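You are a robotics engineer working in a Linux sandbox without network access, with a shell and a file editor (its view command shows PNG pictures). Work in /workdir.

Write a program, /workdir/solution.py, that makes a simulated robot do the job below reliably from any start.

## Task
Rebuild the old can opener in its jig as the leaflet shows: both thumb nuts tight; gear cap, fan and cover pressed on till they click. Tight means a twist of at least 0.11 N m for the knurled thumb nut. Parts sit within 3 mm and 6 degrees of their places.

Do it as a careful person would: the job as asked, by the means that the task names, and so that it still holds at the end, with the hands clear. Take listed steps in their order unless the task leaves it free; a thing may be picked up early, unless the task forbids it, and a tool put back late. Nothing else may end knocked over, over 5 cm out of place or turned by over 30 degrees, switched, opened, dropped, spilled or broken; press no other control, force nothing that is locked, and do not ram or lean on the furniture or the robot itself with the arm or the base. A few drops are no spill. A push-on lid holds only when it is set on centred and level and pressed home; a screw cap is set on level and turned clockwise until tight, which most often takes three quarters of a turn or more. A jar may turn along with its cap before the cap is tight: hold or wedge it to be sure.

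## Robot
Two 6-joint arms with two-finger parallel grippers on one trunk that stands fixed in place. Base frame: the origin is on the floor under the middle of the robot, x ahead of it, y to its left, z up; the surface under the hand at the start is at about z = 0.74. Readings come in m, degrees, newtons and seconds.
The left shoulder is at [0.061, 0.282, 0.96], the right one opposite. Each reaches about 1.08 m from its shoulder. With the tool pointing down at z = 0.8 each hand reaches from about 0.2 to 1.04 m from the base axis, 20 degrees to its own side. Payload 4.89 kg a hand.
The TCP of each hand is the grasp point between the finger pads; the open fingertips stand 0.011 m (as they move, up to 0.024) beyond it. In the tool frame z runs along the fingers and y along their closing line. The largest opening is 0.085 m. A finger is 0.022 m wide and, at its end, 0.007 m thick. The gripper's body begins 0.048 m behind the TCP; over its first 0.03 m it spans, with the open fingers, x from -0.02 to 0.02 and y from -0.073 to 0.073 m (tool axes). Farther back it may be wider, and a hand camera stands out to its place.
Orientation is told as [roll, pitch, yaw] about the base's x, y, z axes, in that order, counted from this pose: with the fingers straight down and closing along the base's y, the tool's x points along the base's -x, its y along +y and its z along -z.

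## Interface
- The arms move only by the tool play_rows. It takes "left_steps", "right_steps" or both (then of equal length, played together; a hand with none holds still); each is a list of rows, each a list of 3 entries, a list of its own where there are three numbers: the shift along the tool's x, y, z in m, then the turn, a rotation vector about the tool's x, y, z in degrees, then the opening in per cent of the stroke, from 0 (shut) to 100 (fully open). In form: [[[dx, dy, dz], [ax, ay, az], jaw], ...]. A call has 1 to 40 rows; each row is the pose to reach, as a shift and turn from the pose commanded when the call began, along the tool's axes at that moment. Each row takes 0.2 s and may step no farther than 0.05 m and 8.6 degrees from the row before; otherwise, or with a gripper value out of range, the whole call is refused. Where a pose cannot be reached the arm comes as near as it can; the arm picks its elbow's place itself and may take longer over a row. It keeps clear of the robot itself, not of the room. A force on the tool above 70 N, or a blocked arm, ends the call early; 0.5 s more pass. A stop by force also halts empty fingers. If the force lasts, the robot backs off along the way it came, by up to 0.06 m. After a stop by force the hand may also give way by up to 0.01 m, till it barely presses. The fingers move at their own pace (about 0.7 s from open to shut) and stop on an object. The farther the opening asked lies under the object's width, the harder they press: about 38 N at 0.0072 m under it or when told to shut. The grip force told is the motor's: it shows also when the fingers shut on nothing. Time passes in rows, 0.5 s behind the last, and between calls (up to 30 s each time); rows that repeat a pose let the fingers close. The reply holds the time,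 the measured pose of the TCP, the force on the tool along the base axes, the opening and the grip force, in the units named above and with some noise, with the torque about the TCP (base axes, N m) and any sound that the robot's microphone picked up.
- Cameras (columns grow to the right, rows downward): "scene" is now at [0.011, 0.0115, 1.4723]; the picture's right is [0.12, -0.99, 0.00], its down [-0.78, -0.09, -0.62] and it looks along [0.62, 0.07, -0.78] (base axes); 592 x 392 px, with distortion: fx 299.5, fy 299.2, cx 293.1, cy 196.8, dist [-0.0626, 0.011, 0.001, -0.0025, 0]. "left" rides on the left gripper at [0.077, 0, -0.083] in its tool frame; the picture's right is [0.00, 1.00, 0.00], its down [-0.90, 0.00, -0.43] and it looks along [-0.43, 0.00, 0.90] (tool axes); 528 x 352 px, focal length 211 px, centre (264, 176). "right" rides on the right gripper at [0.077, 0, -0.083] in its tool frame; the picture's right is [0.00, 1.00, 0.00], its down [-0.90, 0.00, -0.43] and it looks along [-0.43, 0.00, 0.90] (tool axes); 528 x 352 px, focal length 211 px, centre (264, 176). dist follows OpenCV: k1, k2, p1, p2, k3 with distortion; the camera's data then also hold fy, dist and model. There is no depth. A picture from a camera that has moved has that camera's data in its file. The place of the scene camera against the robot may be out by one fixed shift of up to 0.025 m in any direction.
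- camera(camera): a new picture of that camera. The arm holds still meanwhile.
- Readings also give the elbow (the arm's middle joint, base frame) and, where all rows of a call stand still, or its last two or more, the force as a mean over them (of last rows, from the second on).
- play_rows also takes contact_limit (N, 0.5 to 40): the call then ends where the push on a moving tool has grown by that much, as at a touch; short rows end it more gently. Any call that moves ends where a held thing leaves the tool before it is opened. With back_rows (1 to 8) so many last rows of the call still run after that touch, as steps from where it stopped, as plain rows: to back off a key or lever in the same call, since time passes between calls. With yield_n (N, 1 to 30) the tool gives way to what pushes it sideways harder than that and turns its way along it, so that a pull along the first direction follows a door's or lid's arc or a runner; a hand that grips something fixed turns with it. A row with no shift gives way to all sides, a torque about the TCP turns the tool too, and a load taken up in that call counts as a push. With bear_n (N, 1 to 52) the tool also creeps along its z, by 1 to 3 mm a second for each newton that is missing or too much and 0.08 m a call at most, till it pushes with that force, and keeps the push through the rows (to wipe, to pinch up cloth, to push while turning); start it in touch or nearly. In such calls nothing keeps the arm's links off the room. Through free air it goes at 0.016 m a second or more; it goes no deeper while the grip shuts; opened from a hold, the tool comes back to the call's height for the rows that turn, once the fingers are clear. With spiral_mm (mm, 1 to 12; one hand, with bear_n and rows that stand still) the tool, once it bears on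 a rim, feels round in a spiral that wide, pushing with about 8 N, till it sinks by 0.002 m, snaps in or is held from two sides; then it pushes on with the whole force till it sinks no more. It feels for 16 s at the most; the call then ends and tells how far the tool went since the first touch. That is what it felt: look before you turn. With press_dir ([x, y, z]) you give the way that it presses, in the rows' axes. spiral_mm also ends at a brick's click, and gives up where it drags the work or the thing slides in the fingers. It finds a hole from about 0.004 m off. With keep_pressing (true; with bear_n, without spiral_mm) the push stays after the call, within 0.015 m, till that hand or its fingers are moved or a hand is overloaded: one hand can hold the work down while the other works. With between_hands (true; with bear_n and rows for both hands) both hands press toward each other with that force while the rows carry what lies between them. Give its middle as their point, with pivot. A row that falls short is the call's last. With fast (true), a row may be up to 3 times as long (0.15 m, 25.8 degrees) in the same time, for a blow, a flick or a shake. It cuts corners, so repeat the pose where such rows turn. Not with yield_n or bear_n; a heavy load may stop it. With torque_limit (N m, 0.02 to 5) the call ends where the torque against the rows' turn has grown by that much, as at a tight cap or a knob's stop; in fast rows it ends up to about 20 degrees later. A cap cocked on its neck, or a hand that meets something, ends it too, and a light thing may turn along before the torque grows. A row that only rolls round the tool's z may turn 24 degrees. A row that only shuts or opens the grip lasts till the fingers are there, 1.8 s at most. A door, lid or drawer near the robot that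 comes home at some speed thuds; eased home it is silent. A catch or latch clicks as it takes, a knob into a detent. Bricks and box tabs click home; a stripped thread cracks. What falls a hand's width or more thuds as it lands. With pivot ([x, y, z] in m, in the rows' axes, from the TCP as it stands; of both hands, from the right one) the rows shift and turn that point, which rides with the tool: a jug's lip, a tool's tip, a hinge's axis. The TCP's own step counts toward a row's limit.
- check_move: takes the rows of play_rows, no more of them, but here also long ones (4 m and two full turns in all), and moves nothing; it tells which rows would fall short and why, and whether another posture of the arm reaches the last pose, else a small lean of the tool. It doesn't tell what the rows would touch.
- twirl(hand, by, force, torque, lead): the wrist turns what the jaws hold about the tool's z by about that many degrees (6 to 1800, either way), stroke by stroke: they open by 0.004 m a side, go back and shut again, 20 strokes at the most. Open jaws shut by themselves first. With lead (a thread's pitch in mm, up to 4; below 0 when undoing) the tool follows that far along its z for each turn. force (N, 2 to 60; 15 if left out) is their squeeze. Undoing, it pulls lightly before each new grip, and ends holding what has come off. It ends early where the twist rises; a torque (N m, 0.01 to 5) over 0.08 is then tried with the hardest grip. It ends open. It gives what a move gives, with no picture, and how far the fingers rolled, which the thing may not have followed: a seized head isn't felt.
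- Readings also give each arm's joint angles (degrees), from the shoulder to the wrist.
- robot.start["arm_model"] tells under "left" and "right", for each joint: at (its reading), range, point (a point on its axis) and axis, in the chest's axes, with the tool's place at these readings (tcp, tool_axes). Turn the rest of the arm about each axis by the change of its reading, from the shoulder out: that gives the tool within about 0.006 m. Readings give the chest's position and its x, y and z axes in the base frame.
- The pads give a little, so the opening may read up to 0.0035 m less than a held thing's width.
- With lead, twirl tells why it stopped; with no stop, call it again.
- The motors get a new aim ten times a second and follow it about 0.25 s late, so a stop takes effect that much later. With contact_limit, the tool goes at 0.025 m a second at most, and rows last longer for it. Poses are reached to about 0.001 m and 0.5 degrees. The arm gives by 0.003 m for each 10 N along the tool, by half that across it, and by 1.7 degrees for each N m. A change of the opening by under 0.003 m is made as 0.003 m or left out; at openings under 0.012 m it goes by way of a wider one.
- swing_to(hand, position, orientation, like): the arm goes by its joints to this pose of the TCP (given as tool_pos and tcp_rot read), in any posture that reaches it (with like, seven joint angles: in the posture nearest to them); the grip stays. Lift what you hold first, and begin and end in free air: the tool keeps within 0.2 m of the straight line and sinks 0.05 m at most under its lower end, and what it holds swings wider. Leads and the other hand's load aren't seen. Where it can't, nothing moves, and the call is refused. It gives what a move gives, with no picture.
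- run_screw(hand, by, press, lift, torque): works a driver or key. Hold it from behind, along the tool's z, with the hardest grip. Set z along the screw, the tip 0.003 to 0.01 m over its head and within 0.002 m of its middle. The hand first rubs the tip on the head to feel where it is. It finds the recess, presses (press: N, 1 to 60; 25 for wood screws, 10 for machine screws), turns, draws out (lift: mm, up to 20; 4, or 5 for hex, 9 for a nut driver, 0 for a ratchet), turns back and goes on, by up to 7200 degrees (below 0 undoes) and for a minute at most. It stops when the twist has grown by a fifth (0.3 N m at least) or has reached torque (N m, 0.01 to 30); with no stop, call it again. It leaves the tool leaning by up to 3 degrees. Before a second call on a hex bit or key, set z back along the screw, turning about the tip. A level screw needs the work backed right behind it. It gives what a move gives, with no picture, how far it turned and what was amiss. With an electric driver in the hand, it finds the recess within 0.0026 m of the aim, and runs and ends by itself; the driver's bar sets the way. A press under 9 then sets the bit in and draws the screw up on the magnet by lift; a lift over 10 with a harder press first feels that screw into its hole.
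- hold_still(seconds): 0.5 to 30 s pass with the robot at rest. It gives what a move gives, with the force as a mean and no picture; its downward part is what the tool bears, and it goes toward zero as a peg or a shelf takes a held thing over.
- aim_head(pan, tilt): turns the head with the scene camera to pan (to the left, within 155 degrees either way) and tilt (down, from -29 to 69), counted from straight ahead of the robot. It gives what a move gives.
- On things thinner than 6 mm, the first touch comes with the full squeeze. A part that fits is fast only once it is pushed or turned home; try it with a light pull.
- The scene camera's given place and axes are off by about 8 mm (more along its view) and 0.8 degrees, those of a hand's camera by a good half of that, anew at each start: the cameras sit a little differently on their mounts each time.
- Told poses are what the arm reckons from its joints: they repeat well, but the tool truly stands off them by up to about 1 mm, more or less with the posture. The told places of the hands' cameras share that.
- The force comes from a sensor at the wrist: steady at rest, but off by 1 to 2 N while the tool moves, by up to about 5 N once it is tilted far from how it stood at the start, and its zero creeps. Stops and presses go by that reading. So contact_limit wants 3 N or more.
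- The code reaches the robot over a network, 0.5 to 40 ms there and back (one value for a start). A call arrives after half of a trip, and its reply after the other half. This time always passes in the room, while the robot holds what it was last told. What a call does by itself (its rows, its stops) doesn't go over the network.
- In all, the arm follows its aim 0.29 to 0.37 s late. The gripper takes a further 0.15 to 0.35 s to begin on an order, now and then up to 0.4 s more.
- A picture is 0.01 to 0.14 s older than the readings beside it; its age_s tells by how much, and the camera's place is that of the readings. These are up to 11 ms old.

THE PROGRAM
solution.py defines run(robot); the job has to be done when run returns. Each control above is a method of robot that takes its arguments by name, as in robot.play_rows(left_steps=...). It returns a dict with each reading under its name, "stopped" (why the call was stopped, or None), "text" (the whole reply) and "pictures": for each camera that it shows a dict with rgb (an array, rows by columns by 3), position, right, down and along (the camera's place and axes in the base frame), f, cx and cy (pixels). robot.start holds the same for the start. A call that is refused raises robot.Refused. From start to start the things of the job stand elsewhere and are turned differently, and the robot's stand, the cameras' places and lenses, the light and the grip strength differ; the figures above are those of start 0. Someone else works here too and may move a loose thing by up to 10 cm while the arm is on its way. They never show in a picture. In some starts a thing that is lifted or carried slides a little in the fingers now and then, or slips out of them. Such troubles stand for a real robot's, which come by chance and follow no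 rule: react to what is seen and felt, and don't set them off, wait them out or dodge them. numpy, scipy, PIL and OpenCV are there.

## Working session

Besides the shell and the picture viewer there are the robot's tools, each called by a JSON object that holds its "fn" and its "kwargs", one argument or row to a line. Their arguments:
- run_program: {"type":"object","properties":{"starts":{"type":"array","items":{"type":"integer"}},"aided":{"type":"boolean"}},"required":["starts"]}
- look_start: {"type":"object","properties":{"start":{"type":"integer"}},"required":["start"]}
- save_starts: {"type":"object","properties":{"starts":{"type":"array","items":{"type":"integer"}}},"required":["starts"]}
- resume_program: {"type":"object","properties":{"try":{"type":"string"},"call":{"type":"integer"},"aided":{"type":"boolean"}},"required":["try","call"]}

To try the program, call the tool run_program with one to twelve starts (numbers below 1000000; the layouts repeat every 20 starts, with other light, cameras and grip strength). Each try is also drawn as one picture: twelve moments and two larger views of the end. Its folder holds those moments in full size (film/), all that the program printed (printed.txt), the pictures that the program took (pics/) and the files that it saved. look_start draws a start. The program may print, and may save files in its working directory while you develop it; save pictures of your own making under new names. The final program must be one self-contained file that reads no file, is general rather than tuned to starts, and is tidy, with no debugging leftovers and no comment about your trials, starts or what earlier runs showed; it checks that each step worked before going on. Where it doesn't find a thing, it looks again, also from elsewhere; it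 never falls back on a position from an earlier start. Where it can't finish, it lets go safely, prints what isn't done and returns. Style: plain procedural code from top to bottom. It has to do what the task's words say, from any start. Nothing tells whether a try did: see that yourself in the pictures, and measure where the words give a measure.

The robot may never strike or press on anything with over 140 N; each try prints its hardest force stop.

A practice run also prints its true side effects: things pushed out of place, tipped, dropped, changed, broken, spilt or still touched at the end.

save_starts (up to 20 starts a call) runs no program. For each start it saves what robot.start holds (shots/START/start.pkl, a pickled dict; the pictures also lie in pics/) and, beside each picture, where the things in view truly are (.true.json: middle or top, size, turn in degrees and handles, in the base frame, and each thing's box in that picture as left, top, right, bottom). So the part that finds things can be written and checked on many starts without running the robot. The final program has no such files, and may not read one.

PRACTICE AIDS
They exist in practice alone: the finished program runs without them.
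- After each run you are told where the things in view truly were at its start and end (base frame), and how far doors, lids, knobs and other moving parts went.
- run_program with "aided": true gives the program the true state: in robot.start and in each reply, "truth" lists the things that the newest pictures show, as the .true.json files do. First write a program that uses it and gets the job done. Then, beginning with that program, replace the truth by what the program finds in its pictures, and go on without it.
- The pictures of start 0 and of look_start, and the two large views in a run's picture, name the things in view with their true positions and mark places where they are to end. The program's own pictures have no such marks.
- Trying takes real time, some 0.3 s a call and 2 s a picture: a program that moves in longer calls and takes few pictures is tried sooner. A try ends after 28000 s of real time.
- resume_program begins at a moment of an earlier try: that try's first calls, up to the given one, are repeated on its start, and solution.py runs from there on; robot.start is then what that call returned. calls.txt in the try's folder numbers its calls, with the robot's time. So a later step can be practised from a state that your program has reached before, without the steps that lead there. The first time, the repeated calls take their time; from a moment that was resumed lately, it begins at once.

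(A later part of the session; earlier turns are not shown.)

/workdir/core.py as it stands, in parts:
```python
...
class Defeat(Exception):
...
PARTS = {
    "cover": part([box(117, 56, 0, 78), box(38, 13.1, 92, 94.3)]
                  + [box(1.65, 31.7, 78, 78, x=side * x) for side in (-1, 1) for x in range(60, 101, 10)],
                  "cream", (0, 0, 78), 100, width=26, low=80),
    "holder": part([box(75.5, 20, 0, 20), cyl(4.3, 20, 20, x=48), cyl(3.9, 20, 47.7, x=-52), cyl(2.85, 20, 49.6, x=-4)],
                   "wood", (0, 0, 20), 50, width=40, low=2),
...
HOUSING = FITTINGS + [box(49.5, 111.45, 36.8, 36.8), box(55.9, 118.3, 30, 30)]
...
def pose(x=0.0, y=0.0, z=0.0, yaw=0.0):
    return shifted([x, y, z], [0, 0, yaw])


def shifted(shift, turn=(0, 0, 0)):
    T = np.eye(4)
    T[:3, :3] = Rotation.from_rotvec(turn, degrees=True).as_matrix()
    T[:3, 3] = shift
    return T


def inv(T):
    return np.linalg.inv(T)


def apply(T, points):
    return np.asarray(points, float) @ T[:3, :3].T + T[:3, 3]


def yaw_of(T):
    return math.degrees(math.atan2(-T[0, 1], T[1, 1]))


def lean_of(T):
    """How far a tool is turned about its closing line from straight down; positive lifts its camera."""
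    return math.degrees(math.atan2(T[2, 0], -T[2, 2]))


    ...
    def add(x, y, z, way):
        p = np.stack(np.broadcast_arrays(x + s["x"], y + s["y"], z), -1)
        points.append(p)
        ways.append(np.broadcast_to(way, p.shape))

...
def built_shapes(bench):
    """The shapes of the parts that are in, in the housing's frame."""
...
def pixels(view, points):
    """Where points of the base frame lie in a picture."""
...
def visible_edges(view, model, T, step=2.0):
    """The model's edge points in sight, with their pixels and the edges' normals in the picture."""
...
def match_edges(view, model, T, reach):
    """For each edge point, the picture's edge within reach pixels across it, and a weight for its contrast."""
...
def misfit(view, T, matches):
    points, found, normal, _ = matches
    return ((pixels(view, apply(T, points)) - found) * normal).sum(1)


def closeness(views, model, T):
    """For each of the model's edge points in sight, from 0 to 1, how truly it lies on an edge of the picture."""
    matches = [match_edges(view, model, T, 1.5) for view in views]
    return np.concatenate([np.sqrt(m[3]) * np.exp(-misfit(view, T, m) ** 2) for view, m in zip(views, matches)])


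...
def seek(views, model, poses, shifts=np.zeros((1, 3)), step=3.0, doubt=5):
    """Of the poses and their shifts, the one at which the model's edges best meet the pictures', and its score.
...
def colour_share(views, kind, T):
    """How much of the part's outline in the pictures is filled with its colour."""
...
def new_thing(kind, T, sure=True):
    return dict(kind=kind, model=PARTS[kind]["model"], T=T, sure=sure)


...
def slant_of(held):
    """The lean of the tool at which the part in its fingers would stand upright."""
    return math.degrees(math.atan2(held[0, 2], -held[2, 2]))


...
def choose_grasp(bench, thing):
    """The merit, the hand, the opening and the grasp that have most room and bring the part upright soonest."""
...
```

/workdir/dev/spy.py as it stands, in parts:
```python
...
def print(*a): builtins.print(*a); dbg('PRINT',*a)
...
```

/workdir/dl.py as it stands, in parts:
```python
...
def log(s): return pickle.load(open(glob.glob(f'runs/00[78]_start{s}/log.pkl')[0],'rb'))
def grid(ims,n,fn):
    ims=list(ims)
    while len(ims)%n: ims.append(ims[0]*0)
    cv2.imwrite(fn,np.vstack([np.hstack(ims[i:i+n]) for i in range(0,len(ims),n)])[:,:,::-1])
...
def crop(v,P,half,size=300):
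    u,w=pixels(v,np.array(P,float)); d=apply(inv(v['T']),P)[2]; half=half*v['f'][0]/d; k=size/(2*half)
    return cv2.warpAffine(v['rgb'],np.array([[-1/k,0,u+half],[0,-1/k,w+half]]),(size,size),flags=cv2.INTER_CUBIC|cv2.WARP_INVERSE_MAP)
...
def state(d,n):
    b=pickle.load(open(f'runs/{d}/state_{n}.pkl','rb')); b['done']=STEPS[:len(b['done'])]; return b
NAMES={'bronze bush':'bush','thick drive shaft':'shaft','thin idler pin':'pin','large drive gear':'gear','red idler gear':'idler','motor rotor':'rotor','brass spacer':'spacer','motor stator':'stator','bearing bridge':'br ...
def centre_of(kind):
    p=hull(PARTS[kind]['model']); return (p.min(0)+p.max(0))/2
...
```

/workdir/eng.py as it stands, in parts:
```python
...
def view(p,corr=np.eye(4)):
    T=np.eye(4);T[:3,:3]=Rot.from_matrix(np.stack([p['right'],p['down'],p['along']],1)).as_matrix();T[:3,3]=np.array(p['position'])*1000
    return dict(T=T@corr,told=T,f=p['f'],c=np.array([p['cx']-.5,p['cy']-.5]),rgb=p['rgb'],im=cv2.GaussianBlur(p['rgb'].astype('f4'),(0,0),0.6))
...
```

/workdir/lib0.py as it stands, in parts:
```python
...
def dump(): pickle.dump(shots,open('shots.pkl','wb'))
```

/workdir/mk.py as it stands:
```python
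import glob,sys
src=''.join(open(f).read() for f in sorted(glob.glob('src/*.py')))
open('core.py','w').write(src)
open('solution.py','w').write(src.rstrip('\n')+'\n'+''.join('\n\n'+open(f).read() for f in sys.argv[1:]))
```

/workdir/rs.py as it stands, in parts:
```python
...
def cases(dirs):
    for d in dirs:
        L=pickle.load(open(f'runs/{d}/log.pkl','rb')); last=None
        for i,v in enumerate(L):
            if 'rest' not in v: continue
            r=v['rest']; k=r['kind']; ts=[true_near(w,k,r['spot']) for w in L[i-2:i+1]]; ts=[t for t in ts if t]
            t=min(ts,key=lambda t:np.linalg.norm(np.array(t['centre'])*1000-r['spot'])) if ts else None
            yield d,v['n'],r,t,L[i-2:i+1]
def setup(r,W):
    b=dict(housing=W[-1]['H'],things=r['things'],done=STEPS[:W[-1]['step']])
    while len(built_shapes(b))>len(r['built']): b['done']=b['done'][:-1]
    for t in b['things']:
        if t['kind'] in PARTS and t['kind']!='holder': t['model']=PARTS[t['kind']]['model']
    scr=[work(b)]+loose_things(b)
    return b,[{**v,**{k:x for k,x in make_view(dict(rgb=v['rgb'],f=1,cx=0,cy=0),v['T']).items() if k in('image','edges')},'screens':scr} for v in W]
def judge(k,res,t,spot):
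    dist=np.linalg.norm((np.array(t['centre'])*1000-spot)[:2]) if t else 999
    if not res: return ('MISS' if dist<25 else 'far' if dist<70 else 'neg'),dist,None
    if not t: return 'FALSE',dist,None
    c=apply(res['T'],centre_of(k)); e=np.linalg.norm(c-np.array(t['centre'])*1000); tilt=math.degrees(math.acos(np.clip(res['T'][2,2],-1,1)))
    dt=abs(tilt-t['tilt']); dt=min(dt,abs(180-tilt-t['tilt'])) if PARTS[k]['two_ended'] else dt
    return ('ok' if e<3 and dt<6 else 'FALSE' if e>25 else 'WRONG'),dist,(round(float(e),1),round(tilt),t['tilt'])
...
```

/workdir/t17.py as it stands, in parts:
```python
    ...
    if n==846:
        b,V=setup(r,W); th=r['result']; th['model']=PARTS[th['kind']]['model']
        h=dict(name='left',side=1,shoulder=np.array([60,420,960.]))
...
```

```bash
cd /workdir && cat t18.py; echo ------; cat t19.py; echo -----; cat t20.py; echo -----; cat dl.py; ls runs | tr '\n' ' '
```

```text
from rs import *
import core,inspect as I
exec(I.getsource(core.resting).replace("if merit > 1.06 else","if merit > 0.7 else"))
seen=set(); t0=time.time(); out=[]
for d,n,r,t,W in cases(sys.argv[2:]):
    j0=judge(r['kind'],r['result'],t,r['spot']); key=(d,r['kind'],j0[0],t and tuple(np.round(np.array(t['centre'])*200)),j0[0]!='ok' and n)
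    if key in seen: continue
    seen.add(key); b,V=setup(r,W); t1=time.time(); res=resting(b,V,r['kind'],r['spot']); j=judge(r['kind'],res,t,r['spot'])
    out.append((d,n,r['kind'],j0[0],j,res and [seek(V,res["model"],[res["T"]],step=2.0)[1],closeness(V,res["model"],res["T"]).mean(),colour_share(V,r["kind"],res["T"])] or [],time.time()-t1))
pickle.dump(out,open(sys.argv[1],'wb')); print(time.time()-t0)
------
import pickle,numpy as np
import sys;O=sum([pickle.load(open(f,'rb')) for f in sys.argv[1:]],[])
f=lambda o:'%s:%d %s d%.0f %s %s'%(o[0][2:].replace('_start','/'),o[1],o[2],o[4][1],np.round(o[5],2),o[4][2])
ok=sorted([o for o in O if o[4][0]=='ok'],key=lambda o:o[5][0]+o[5][1]); print(len(ok),'ok, lowest:'); [print(' ',f(o)) for o in ok[:12]]
bad=sorted([o for o in O if o[4][0]!='ok' and o[5]],key=lambda o:-o[5][0]-o[5][1]); print(len(bad),'bad, highest:'); [print(' ',o[4][0],f(o)) for o in bad[:14]]
print('near but not ok:'); [print(' ',o[3],o[4][0],f(o)) for o in O if o[4][0]!='ok' and o[4][1]<22]
print('max time',max(o[6] for o in O))
-----
from rs import *
want={(a.split(':')[0],int(a.split(':')[1])) for a in sys.argv[1:]}
ims=[]
for d,n,r,t,W in cases(sorted({w[0] for w in want})):
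    if (d,n) not in want: continue
    b,V=setup(r,W); k=r['kind']; m=PARTS[k]['model']; t0=time.time(); res=resting(b,V,k,r['spot'])
    print(d,n,k,judge(k,res,t,r['spot']),res and (apply(inv(b['housing']),res['T'][:3,3]),round(colour_share(V,k,res['T']),2)),round(time.time()-t0))
    if res: ims+=[overlay(v,[(m,res['T'])],4,(260,260),step=3) for v in V]
if ims: grid(ims,6,'v/a.png')
-----
import os
os.environ['OMP_NUM_THREADS']='1';os.environ['OPENBLAS_NUM_THREADS']='1'
from core import *
import pickle,glob,json,re,sys,time
np.set_printoptions(precision=2,suppress=True,linewidth=160)
def log(s): return pickle.load(open(glob.glob(f'runs/00[78]_start{s}/log.pkl')[0],'rb'))
def grid(ims,n,fn):
    ims=list(ims)
    while len(ims)%n: ims.append(ims[0]*0)
    cv2.imwrite(fn,np.vstack([np.hstack(ims[i:i+n]) for i in range(0,len(ims),n)])[:,:,::-1])
def overlay(v,items,k=4,box=None,step=2.0,centre=None):
    im=cv2.resize(v['rgb'],None,fx=k,fy=k,interpolation=cv2.INTER_CUBIC); U=[np.zeros((0,2))]
    for model,T in items:
        uv=visible_edges(v,model,T,step)[1]; U.append(uv)
        for a in uv: cv2.circle(im,tuple(((a+.5)*k*16-8).astype(int)),16,(255,0,255),-1,cv2.LINE_AA,4)
    uv=np.vstack(U)
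    if box is not None:
        c=(uv.min(0)+uv.max(0))/2*k if len(uv) else np.zeros(2)
        if centre is not None: c=pixels(v,centre)*k
        im=cv2.getRectSubPix(im,box,tuple(map(float,c)))
    return np.ascontiguousarray(im[::-1,::-1])
M0=np.eye(4); M0[:3,:3]=Rotation.from_matrix(np.array([[0,1,0],[-.9,0,-.43],[-.43,0,.9]]).T).as_matrix(); M0[:3,3]=[77,0,-83]
def cals(): return pickle.load(open('cals_tool.pkl','rb'))
def views(s,C=None):
    C=C or cals(); out=[]
    for e in log(s):
        v=make_view(e['pic'],e['tool']@M0@C[s][e['hand']][0],e['tool'],e['width']); v.update(hand=e['hand'],tag=e['tag'],truth=e['truth'],rgb=e['pic']['rgb']); out.append(v)
    return out
def crop(v,P,half,size=300):
    u,w=pixels(v,np.array(P,float)); d=apply(inv(v['T']),P)[2]; half=half*v['f'][0]/d; k=size/(2*half)
    return cv2.warpAffine(v['rgb'],np.array([[-1/k,0,u+half],[0,-1/k,w+half]]),(size,size),flags=cv2.INTER_CUBIC|cv2.WARP_INVERSE_MAP)
def rlog(d):
    L=pickle.load(open(f'runs/{d}/log.pkl','rb'))
    return [{**v,**{k:x for k,x in make_view(dict(rgb=v['rgb'],f=1,cx=0,cy=0),v['T']).items() if k in('image','edges','screens')}} for v in L]
def spylog(d):
    L=rlog(d)
    for v in L: v['screens']=[]
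    return L
def state(d,n):
    b=pickle.load(open(f'runs/{d}/state_{n}.pkl','rb')); b['done']=STEPS[:len(b['done'])]; return b
NAMES={'bronze bush':'bush','thick drive shaft':'shaft','thin idler pin':'pin','large drive gear':'gear','red idler gear':'idler','motor rotor':'rotor','brass spacer':'spacer','motor stator':'stator','bearing bridge':'bridge','micro switch block':'switch','iron foot weight':'weight','gear retaining cap':'cap','knurled thumb nut':'nut','blue cooling fan':'fan','can opener cover':'cover'}
def centre_of(kind):
    p=hull(PARTS[kind]['model']); return (p.min(0)+p.max(0))/2
def true_near(v,kind,P):
    ts=[t for t in v['truth'] or [] if NAMES.get(t['name'])==kind]
    return min(ts,key=lambda t:np.linalg.norm(np.array(t['centre'])*1000-P)) if ts else None
def first(d):
    F=pickle.load(open(f'runs/{d}/first.pkl','rb'))
    return {h:[{**v,**{k:x for k,x in make_view(dict(rgb=v['rgb'],f=1,cx=0,cy=0),v['T']).items() if k in('image','edges')}} for v in V] for h,V in F.items()}
002_start1 003_start0 004_start0 005_start0 006_start0 007_start0 007_start1 007_start2 007_start3 007_start4 007_start5 007_start6 007_start7 007_start8 007_start9 008_start10 008_start11 008_start12 008_start13 008_start14 008_start15 008_start16 008_start17 008_start18 008_start19 009_start0 010_start0 011_start0 012_start0 013_start0 014_start0 015_start0 016_start0 017_start0 018_start1 018_start14 018_start15 018_start16 018_start17 018_start3 018_start4 018_start9 019_start1 019_start13 019_start2 019_start7 020_start16 020_start19 020_start7 020_start8 021_start16 022_start3 022_start4 022_start5 022_start6 023_start10 023_start11 023_start7 023_start9 024_start12 024_start14 024_start15 024_start9 025_start40 025_start43 025_start45 025_start46 026_start40 027_start40 028_start40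 029_start41 029_start46 029_start48 029_start56 030_start62 030_start73 030_start77 030_start78 
```

```bash
cd /workdir && cat rs.py; cat > t34.py <<'E'
from dl import *
b=state('030_start73',476); print([(t['kind'],t['sure']) for t in b['things']])
b['things']=[t for t in b['things'] if t['kind']!='weight']
for tilt in (90,95,85):
  for x,y,yaw in ((-160,-200,180),(-160,-200,0),(159,-94,-60),(135,-25,-72)):
    T=b['housing']@pose(x,y,10,yaw)@shifted([0,0,0],[0,tilt,0])@shifted([0,0,-16]); th=new_thing('weight',T)
    m,h,o,g=choose_grasp(b,th); print(tilt,x,y,yaw,'%.0f'%m,h['name'],o,'yaw %.0f lean %.0f slant %.0f'%(yaw_of(g[0]),lean_of(g[0]),slant_of(g[1])))
E
python3 mk.py >/dev/null; python3 t34.py; (python3 t18.py o18e 030_start62 030_start73 & python3 t18.py o18f 030_start77 030_start78; wait); python3 t19.py o18c o18d o18e o18f
```

```text
from dl import *
def cases(dirs):
    for d in dirs:
        L=pickle.load(open(f'runs/{d}/log.pkl','rb')); last=None
        for i,v in enumerate(L):
            if 'rest' not in v: continue
            r=v['rest']; k=r['kind']; ts=[true_near(w,k,r['spot']) for w in L[i-2:i+1]]; ts=[t for t in ts if t]
            t=min(ts,key=lambda t:np.linalg.norm(np.array(t['centre'])*1000-r['spot'])) if ts else None
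            yield d,v['n'],r,t,L[i-2:i+1]
def setup(r,W):
    b=dict(housing=W[-1]['H'],things=r['things'],done=STEPS[:W[-1]['step']])
    while len(built_shapes(b))>len(r['built']): b['done']=b['done'][:-1]
    for t in b['things']:
        if t['kind'] in PARTS and t['kind']!='holder': t['model']=PARTS[t['kind']]['model']
    scr=[work(b)]+loose_things(b)
    return b,[{**v,**{k:x for k,x in make_view(dict(rgb=v['rgb'],f=1,cx=0,cy=0),v['T']).items() if k in('image','edges')},'screens':scr} for v in W]
def judge(k,res,t,spot):
    dist=np.linalg.norm((np.array(t['centre'])*1000-spot)[:2]) if t else 999
    if not res: return ('MISS' if dist<25 else 'far' if dist<70 else 'neg'),dist,None
    if not t: return 'FALSE',dist,None
    c=apply(res['T'],centre_of(k)); e=np.linalg.norm(c-np.array(t['centre'])*1000); tilt=math.degrees(math.acos(np.clip(res['T'][2,2],-1,1)))
    dt=abs(tilt-t['tilt']); dt=min(dt,abs(180-tilt-t['tilt'])) if PARTS[k]['two_ended'] else dt
    return ('ok' if e<3 and dt<6 else 'FALSE' if e>25 else 'WRONG'),dist,(round(float(e),1),round(tilt),t['tilt'])
if __name__=='__main__':
    from collections import Counter
    C=Counter(); seen=set()
    for d,n,r,t,W in cases(sys.argv[1:]):
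        j=judge(r['kind'],r['result'],t,r['spot']); key=(d,r['kind'],j[0],t and tuple(np.round(np.array(t['centre'])*200)))
        if key in seen: continue
        seen.add(key); C[j[0]]+=1
        if j[0]=='ok' and t['tilt']>5: C[r['kind']+str(t['tilt'])]+=1
        if j[0] not in('ok','neg'): print(d,n,r['kind'],j[0],'dist %.0f'%j[1],j[2],t and (t['tilt'],t['foot_top_z']))
    print(C)
[('cover', True), ('holder', True), ('weight', True)]
90 -160 -200 180 -10 right 85.0 yaw 0 lean -35 slant 55
90 -160 -200 0 -14 right 85.0 yaw 0 lean 55 slant -35
90 159 -94 -60 -41 right 85.0 yaw -60 lean 0 slant -90
90 135 -25 -72 -43 right 85.0 yaw -72 lean 0 slant -90
95 -160 -200 180 -30 right 85.0 yaw 0 lean 0 slant 95
95 -160 -200 0 -30 right 85.0 yaw 0 lean 0 slant -95
95 159 -94 -60 -41 right 85.0 yaw -60 lean 0 slant -95
95 135 -25 -72 -43 right 85.0 yaw -72 lean 0 slant -95
85 -160 -200 180 -10 right 85.0 yaw 0 lean -35 slant 50
85 -160 -200 0 -14 right 85.0 yaw 0 lean 55 slant -30
85 159 -94 -60 -41 right 85.0 yaw -60 lean 0 slant -85
85 135 -25 -72 -43 right 85.0 yaw -72 lean 0 slant -85
Still running in the background as job /tmp/bash_jobs.1000/4160834f7e9a (pid 8073).
```

```bash
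cd /workdir && cat > t35.py <<'E'
from rs import *
for d,n,r,t,W in cases(['030_start73']):
    if n in (583,563,517,543):
        b,V=setup(r,W); th=r['result']; print(n,Rotation.from_matrix(th['T'][:3,:3]).as_euler('ZXY',degrees=True),th['T'][:3,3],[(t['kind'],t['sure']) for t in b['things']])
        m,h,o,g=choose_grasp(b,th); print('%.0f'%m,h['name'] if h else None,o,'yaw %.0f lean %.0f slant %.0f'%(yaw_of(g[0]),lean_of(g[0]),slant_of(g[1])))
E
sed -i 's/b,V=setup(r,W); th/b,V=setup(r,W); b["hands"]=state("030_start73",476)["hands"]; th/' t35.py; python3 t35.py; cat /tmp/bash_jobs.1000/4160834f7e9a/stdout | tail -n +40; ls -la o18e o18f
```

```text
517 [120.11   0.    94.39] [777.03 -56.85 752.42] [('cover', True), ('holder', True), ('weight', False)]
-40 right 85.0 yaw -60 lean 0 slant 94
543 [107.82   0.    90.  ] [749.06  11.48 750.  ] [('cover', True), ('holder', True), ('weight', False)]
-43 right 85.0 yaw -72 lean 0 slant 90
563 [-179.8    -0.     95.47] [ 467.27 -149.3   753.  ] [('cover', True), ('holder', True), ('weight', False)]
-30 right 85.0 yaw 0 lean 0 slant 95
583 [ 0.27  0.   84.62] [ 431.78 -149.72  749.96] [('cover', True), ('holder', True), ('weight', False)]
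-14 right 85.0 yaw 0 lean 55 slant -30
95 -160 -200 0 -30 right 85.0 yaw 0 lean 0 slant -95
95 159 -94 -60 -41 right 85.0 yaw -60 lean 0 slant -95
95 135 -25 -72 -43 right 85.0 yaw -72 lean 0 slant -95
85 -160 -200 180 -10 right 85.0 yaw 0 lean -35 slant 50
85 -160 -200 0 -14 right 85.0 yaw 0 lean 55 slant -30
85 159 -94 -60 -41 right 85.0 yaw -60 lean 0 slant -85
85 135 -25 -72 -43 right 85.0 yaw -72 lean 0 slant -85
ls: cannot access 'o18e': No such file or directory
ls: cannot access 'o18f': No such file or directory
```

```bash
cd /workdir && cat > t36.py <<'E'
from dl import *
from collections import Counter
C={}
for f in sorted(glob.glob('runs/0[23]*/log.pkl')):
    L=pickle.load(open(f,'rb')); seen=set()
    for v in L:
        if v['H'] is None: continue
        for t in v['truth'] or []:
            k=NAMES.get(t['name'])
            if not k or t['tilt']<2: continue
            p=apply(inv(v['H']),np.array(t['centre'])*1000); key=(k,t['tilt'],tuple((p/8).round()))
            if key in seen or t['foot_top_z'][0]>0.7415 or (abs(p[0])<115 and abs(p[1])<175): continue
            seen.add(key); C.setdefault(k,Counter())[t['tilt']]+=1
    del L
for k,c in C.items(): print(k,sorted(c.items()))
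E
timeout 550 python3 t36.py; ls o18e o18f
```

```text
pin [(90, 6), (180, 3)]
cap [(90, 3), (180, 7)]
spacer [(90, 9), (180, 4)]
nut [(43, 1), (44, 1), (90, 10), (180, 13)]
switch [(90, 6), (180, 1)]
bush [(65, 2), (90, 6), (180, 2)]
shaft [(90, 11), (180, 2)]
bridge [(90, 1), (180, 5)]
fan [(94, 2), (180, 1)]
rotor [(75, 2), (90, 3)]
weight [(90, 6)]
cover [(12, 1), (90, 1), (169, 1)]
gear [(90, 1)]ls: cannot access 'o18e': No such file or directory
ls: cannot access 'o18f': No such file or directory
```

```bash
cd /workdir && ls o18e o18f; ps aux | grep t18 | head; tail -n +48 /tmp/bash_jobs.1000/4160834f7e9a/stdout; grep -c "inspect" runs/030*/out.txt
```

```text
o18e
agent     8644  0.0  0.0   4320  2644 ?        S    07:07   0:00 grep t18
runs/030_start62/out.txt:27
runs/030_start73/out.txt:26
runs/030_start77/out.txt:30
runs/030_start78/out.txt:43
ls: cannot access 'o18f': No such file or directory
```

```bash
cd /workdir && cat > t37.py <<'E'
from rs import *
import core
dirs=[d.split('/')[1] for d in sorted(glob.glob('runs/0[23]*/log.pkl'))]
out=[]; seen=set()
for d,n,r,t,W in cases(dirs):
    if not r['result']: continue
    k=r['kind']
    if k=='holder': continue
    j=judge(k,r['result'],t,r['spot']); T=r['result']['T']; key=(d,k,j[0],tuple((T[:3,3]/6).round()))
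    if key in seen: continue
    seen.add(key); out.append((d,n,r,t,[{a:b for a,b in v.items() if a not in('truth','rest')} for v in W],j))
pickle.dump(out,open('finds.pkl','wb')); from collections import Counter; print(Counter(o[5][0] for o in out))
E
timeout 550 python3 t37.py; ls -la finds.pkl
```

```text
Counter({'ok': 228, 'FALSE': 11, 'WRONG': 11})
-rw-r--r-- 1 agent agent 419662498 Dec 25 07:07 finds.pkl
```

```bash
cd /workdir && cat > t38.py <<'E'
from rs import *
F=pickle.load(open('finds.pkl','rb')); R=[]
def known(view,b):
    m=np.zeros(view['image'].shape[:2],np.uint8); model=HOUSING+built_shapes(b)
    _,uv,n=visible_edges(dict(view,screens=[]),model,b['housing'],0.7)
    return uv,n
for d,n,r,t,W,j in F:
    T=r['result']['T']; k=r['kind']; m=PARTS[k]['model']; p=apply(inv(W[-1]['H'])@T,centre_of(k))
    if j[0]=='ok' and (abs(p[0])>100 or abs(p[1])>160): continue
    b,V=setup(r,W); s=seek(V,m,[T],step=2.0)[1]; c=closeness(V,m,T); 
    fr=[]; cs=[]
    for v in V:
        ku,kn=known(v,b); mt=match_edges(v,m,T,1.5); cl=np.sqrt(mt[3])*np.exp(-misfit(v,T,mt)**2)
        uv=pixels(v,apply(T,mt[0])); D=np.linalg.norm(uv[:,None]-ku[None],axis=2); e=((D<1.5)&(abs(mt[2]@kn.T)>0.9)).any(1) if len(ku) and len(uv) else np.zeros(len(uv),bool)
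        fr.append(e); cs.append(cl)
    e=np.concatenate(fr); cl=np.concatenate(cs)
    per=[round(float(x.mean()),2) if len(x) else -1 for x in cs]
    R.append((s+c.mean(),'%-5s %s:%d %-6s at %s seek %.2f close %.2f n %d expl %.2f rest %.2f col %.2f per %s %s'%(j[0],d[2:].replace('_start','/'),n,k,p.round(),s,c.mean(),len(c),e.mean(),cl[~e].mean(),colour_share(V,k,T),per,j[2] if j[0]=='WRONG' else '')))
for m,s in sorted(R): print('%.2f'%m,s)
E
timeout 550 python3 t38.py | sed 's/  */ /g; s/\[ /[/g;s/\. / /g;s/\.\]/]/g' | head -60
```

```text
1.05 FALSE 0/16:279 shaft at [74 -7 28] seek 0.57 close 0.48 n 139 expl 0.00 rest 0.48 col 0.49 per [0.3, 0.49, 0.66] 
1.07 FALSE 0/73:384 nut at [-47 -4 44] seek 0.61 close 0.45 n 160 expl 0.08 rest 0.44 col 0.22 per [0.5, 0.47, 0.38] 
1.07 FALSE 0/73:390 nut at [-54 -5 75] seek 0.62 close 0.45 n 172 expl 0.14 rest 0.42 col 0.23 per [0.34, 0.7, 0.33] 
1.11 FALSE 0/73:377 nut at [-45 -3 33] seek 0.61 close 0.50 n 126 expl 0.12 rest 0.46 col 0.22 per [0.7, 0.28, 0.42] 
1.14 FALSE 0/77:378 bridge at [-52 17 45] seek 0.58 close 0.56 n 305 expl 0.08 rest 0.53 col 0.24 per [0.52, 0.55, 0.61] 
1.14 WRONG 0/7:138 bush at [-143 254 9] seek 0.58 close 0.56 n 222 expl 0.00 rest 0.56 col 0.53 per [0.44, 0.5, 0.75] (1.9, 71, 90)
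1.15 WRONG 0/8:155 bush at [-163 200 9] seek 0.57 close 0.58 n 226 expl 0.00 rest 0.58 col 0.53 per [0.5, 0.74, 0.51] (2.8, 70, 90)
1.15 WRONG 2/6:198 bush at [-202 199 9] seek 0.59 close 0.57 n 228 expl 0.00 rest 0.57 col 0.51 per [0.39, 0.57, 0.74] (1.7, 72, 90)
1.18 WRONG 4/9:273 shaft at [-156 199 22] seek 0.58 close 0.59 n 201 expl 0.00 rest 0.59 col 0.42 per [0.47, 0.84, 0.46] (10.8, 0, 180)
1.20 WRONG 0/78:735 nut at [-151 -187 10] seek 0.71 close 0.49 n 144 expl 0.00 rest 0.49 col 0.43 per [0.45, 0.63, 0.38] (5.8, 44, 0)
1.21 FALSE 0/73:401 nut at [-54 25 30] seek 0.71 close 0.50 n 72 expl 0.06 rest 0.53 col 0.18 per [0.72, 0.09, 0.76] 
1.22 FALSE 9/46:177 shaft at [-216 184 22] seek 0.61 close 0.61 n 201 expl 0.00 rest 0.61 col 0.28 per [0.75, 0.61, 0.47] 
1.25 ok 0/78:444 rotor at [-17 -17 30] seek 0.65 close 0.60 n 364 expl 0.05 rest 0.60 col 0.22 per [0.52, 0.64, 0.62] 
1.26 FALSE 9/46:378 shaft at [70 7 7] seek 0.60 close 0.66 n 38 expl 0.00 rest 0.66 col 0.74 per [0.36, 0.82, 0.91] 
1.28 WRONG 0/62:774 weight at [-165 -195 22] seek 0.68 close 0.60 n 436 expl 0.00 rest 0.60 col 0.69 per [0.76, 0.82, 0.17] (6.3, 0, 0)
1.31 WRONG 0/19:1212 cover at [-139 319 47] seek 0.76 close 0.55 n 2481 expl 0.00 rest 0.55 col 0.31 per [0.55, 0.52, 0.59] (10.1, 0, 0)
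1.32 ok 2/6:396 rotor at [-97 154 13] seek 0.68 close 0.65 n 555 expl 0.00 rest 0.65 col 0.42 per [0.68, 0.63, 0.63] 
1.34 ok 0/78:537 rotor at [-17 -22 29] seek 0.68 close 0.67 n 367 expl 0.05 rest 0.67 col 0.16 per [0.66, 0.64, 0.71] 
1.35 WRONG 0/77:519 nut at [-204 -162 5] seek 0.77 close 0.58 n 187 expl 0.00 rest 0.58 col 0.48 per [0.5, 0.52, 0.71] (5.2, 0, 44)
1.36 ok 0/78:466 rotor at [-16 -20 30] seek 0.66 close 0.69 n 361 expl 0.06 rest 0.68 col 0.25 per [0.73, 0.64, 0.72] 
1.38 ok 0/7:552 rotor at [99 -86 13] seek 0.68 close 0.69 n 536 expl 0.00 rest 0.69 col 0.22 per [0.65, 0.78, 0.66] 
1.38 ok 0/19:726 rotor at [86 75 42] seek 0.70 close 0.68 n 388 expl 0.00 rest 0.68 col 0.50 per [0.69, 0.68, 0.66] 
1.38 WRONG 0/7:1232 cover at [-225 375 47] seek 0.75 close 0.63 n 2495 expl 0.00 rest 0.63 col 0.54 per [0.59, 0.65, 0.66] (9.4, 0, 0)
1.40 ok 0/7:510 rotor at [98 -86 13] seek 0.69 close 0.72 n 536 expl 0.00 rest 0.72 col 0.25 per [0.69, 0.78, 0.68] 
1.43 FALSE 0/77:422 bridge at [-56 55 41] seek 0.80 close 0.63 n 475 expl 0.06 rest 0.64 col 0.23 per [0.84, 0.38, 0.69] 
1.44 WRONG 0/77:545 nut at [-204 -162 5] seek 0.82 close 0.61 n 188 expl 0.00 rest 0.61 col 0.49 per [0.52, 0.57, 0.75] (5.2, 0, 43)
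1.44 ok 0/78:693 nut at [33 -67 23] seek 0.75 close 0.69 n 112 expl 0.00 rest 0.69 col 0.60 per [0.74, 0.75, 0.62] 
1.44 WRONG 0/19:679 idler at [-108 108 14] seek 0.82 close 0.62 n 427 expl 0.00 rest 0.62 col 0.74 per [0.65, 0.58, 0.64] (1.1, 8, 0)
1.46 ok 0/77:245 stator at [-2 -88 46] seek 0.73 close 0.73 n 1127 expl 0.13 rest 0.75 col 0.07 per [0.71, 0.71, 0.76] 
1.51 ok 0/78:332 idler at [32 39 32] seek 0.78 close 0.73 n 385 expl 0.03 rest 0.73 col 0.79 per [0.76, 0.77, 0.67] 
1.51 FALSE 0/77:386 bridge at [-56 30 41] seek 0.81 close 0.70 n 474 expl 0.07 rest 0.70 col 0.23 per [0.86, 0.43, 0.81] 
1.51 ok 0/78:343 idler at [34 31 32] seek 0.75 close 0.76 n 360 expl 0.00 rest 0.76 col 0.73 per [0.73, 0.81, 0.75] 
1.52 ok 5/46:137 pin at [-20 53 20] seek 0.74 close 0.78 n 183 expl 0.02 rest 0.78 col 0.39 per [0.73, 0.78, 0.83] 
1.58 ok 0/78:321 idler at [31 50 32] seek 0.80 close 0.78 n 314 expl 0.01 rest 0.78 col 0.80 per [0.79, 0.82, 0.74] 
1.60 FALSE 0/8:503 spacer at [-183 -160 10] seek 0.79 close 0.81 n 181 expl 0.00 rest 0.81 col 0.29 per [0.84, 0.83, 0.77] 
1.67 ok 0/73:438 nut at [-84 -91 5] seek 0.85 close 0.82 n 187 expl 0.00 rest 0.82 col 0.53 per [0.81, 0.83, 0.83] 
1.78 ok 0/77:954 fan at [-4 -93 32] seek 0.89 close 0.89 n 241 expl 0.10 rest 0.90 col 0.82 per [0.89, 0.89, 0.91] 
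1.79 ok 0/73:300 bridge at [9 -41 88] seek 0.90 close 0.89 n 424 expl 0.06 rest 0.89 col 0.47 per [0.88, 0.93, 0.87] 
```

```bash
cd /workdir && kill 8081; cat > t39.py <<'E'
from rs import *
want={(a.split(':')[0],int(a.split(':')[1])) for a in sys.argv[1:]}
ims=[]
for d,n,r,t,W in cases(sorted({w[0] for w in want})):
    if (d,n) not in want: continue
    b,V=setup(r,W); ims+=[crop(v,np.array(t['centre'])*1000,PARTS[r['kind']]['length']*.6+25,260) for v in V]
grid(ims,6,'v/a.png')
E
python3 t39.py 030_start78:568 030_start78:321 030_start78:444 030_start78:693 030_start78:246 030_start77:293 030_start62:230 030_start62:613
```

```text
(no output)
```

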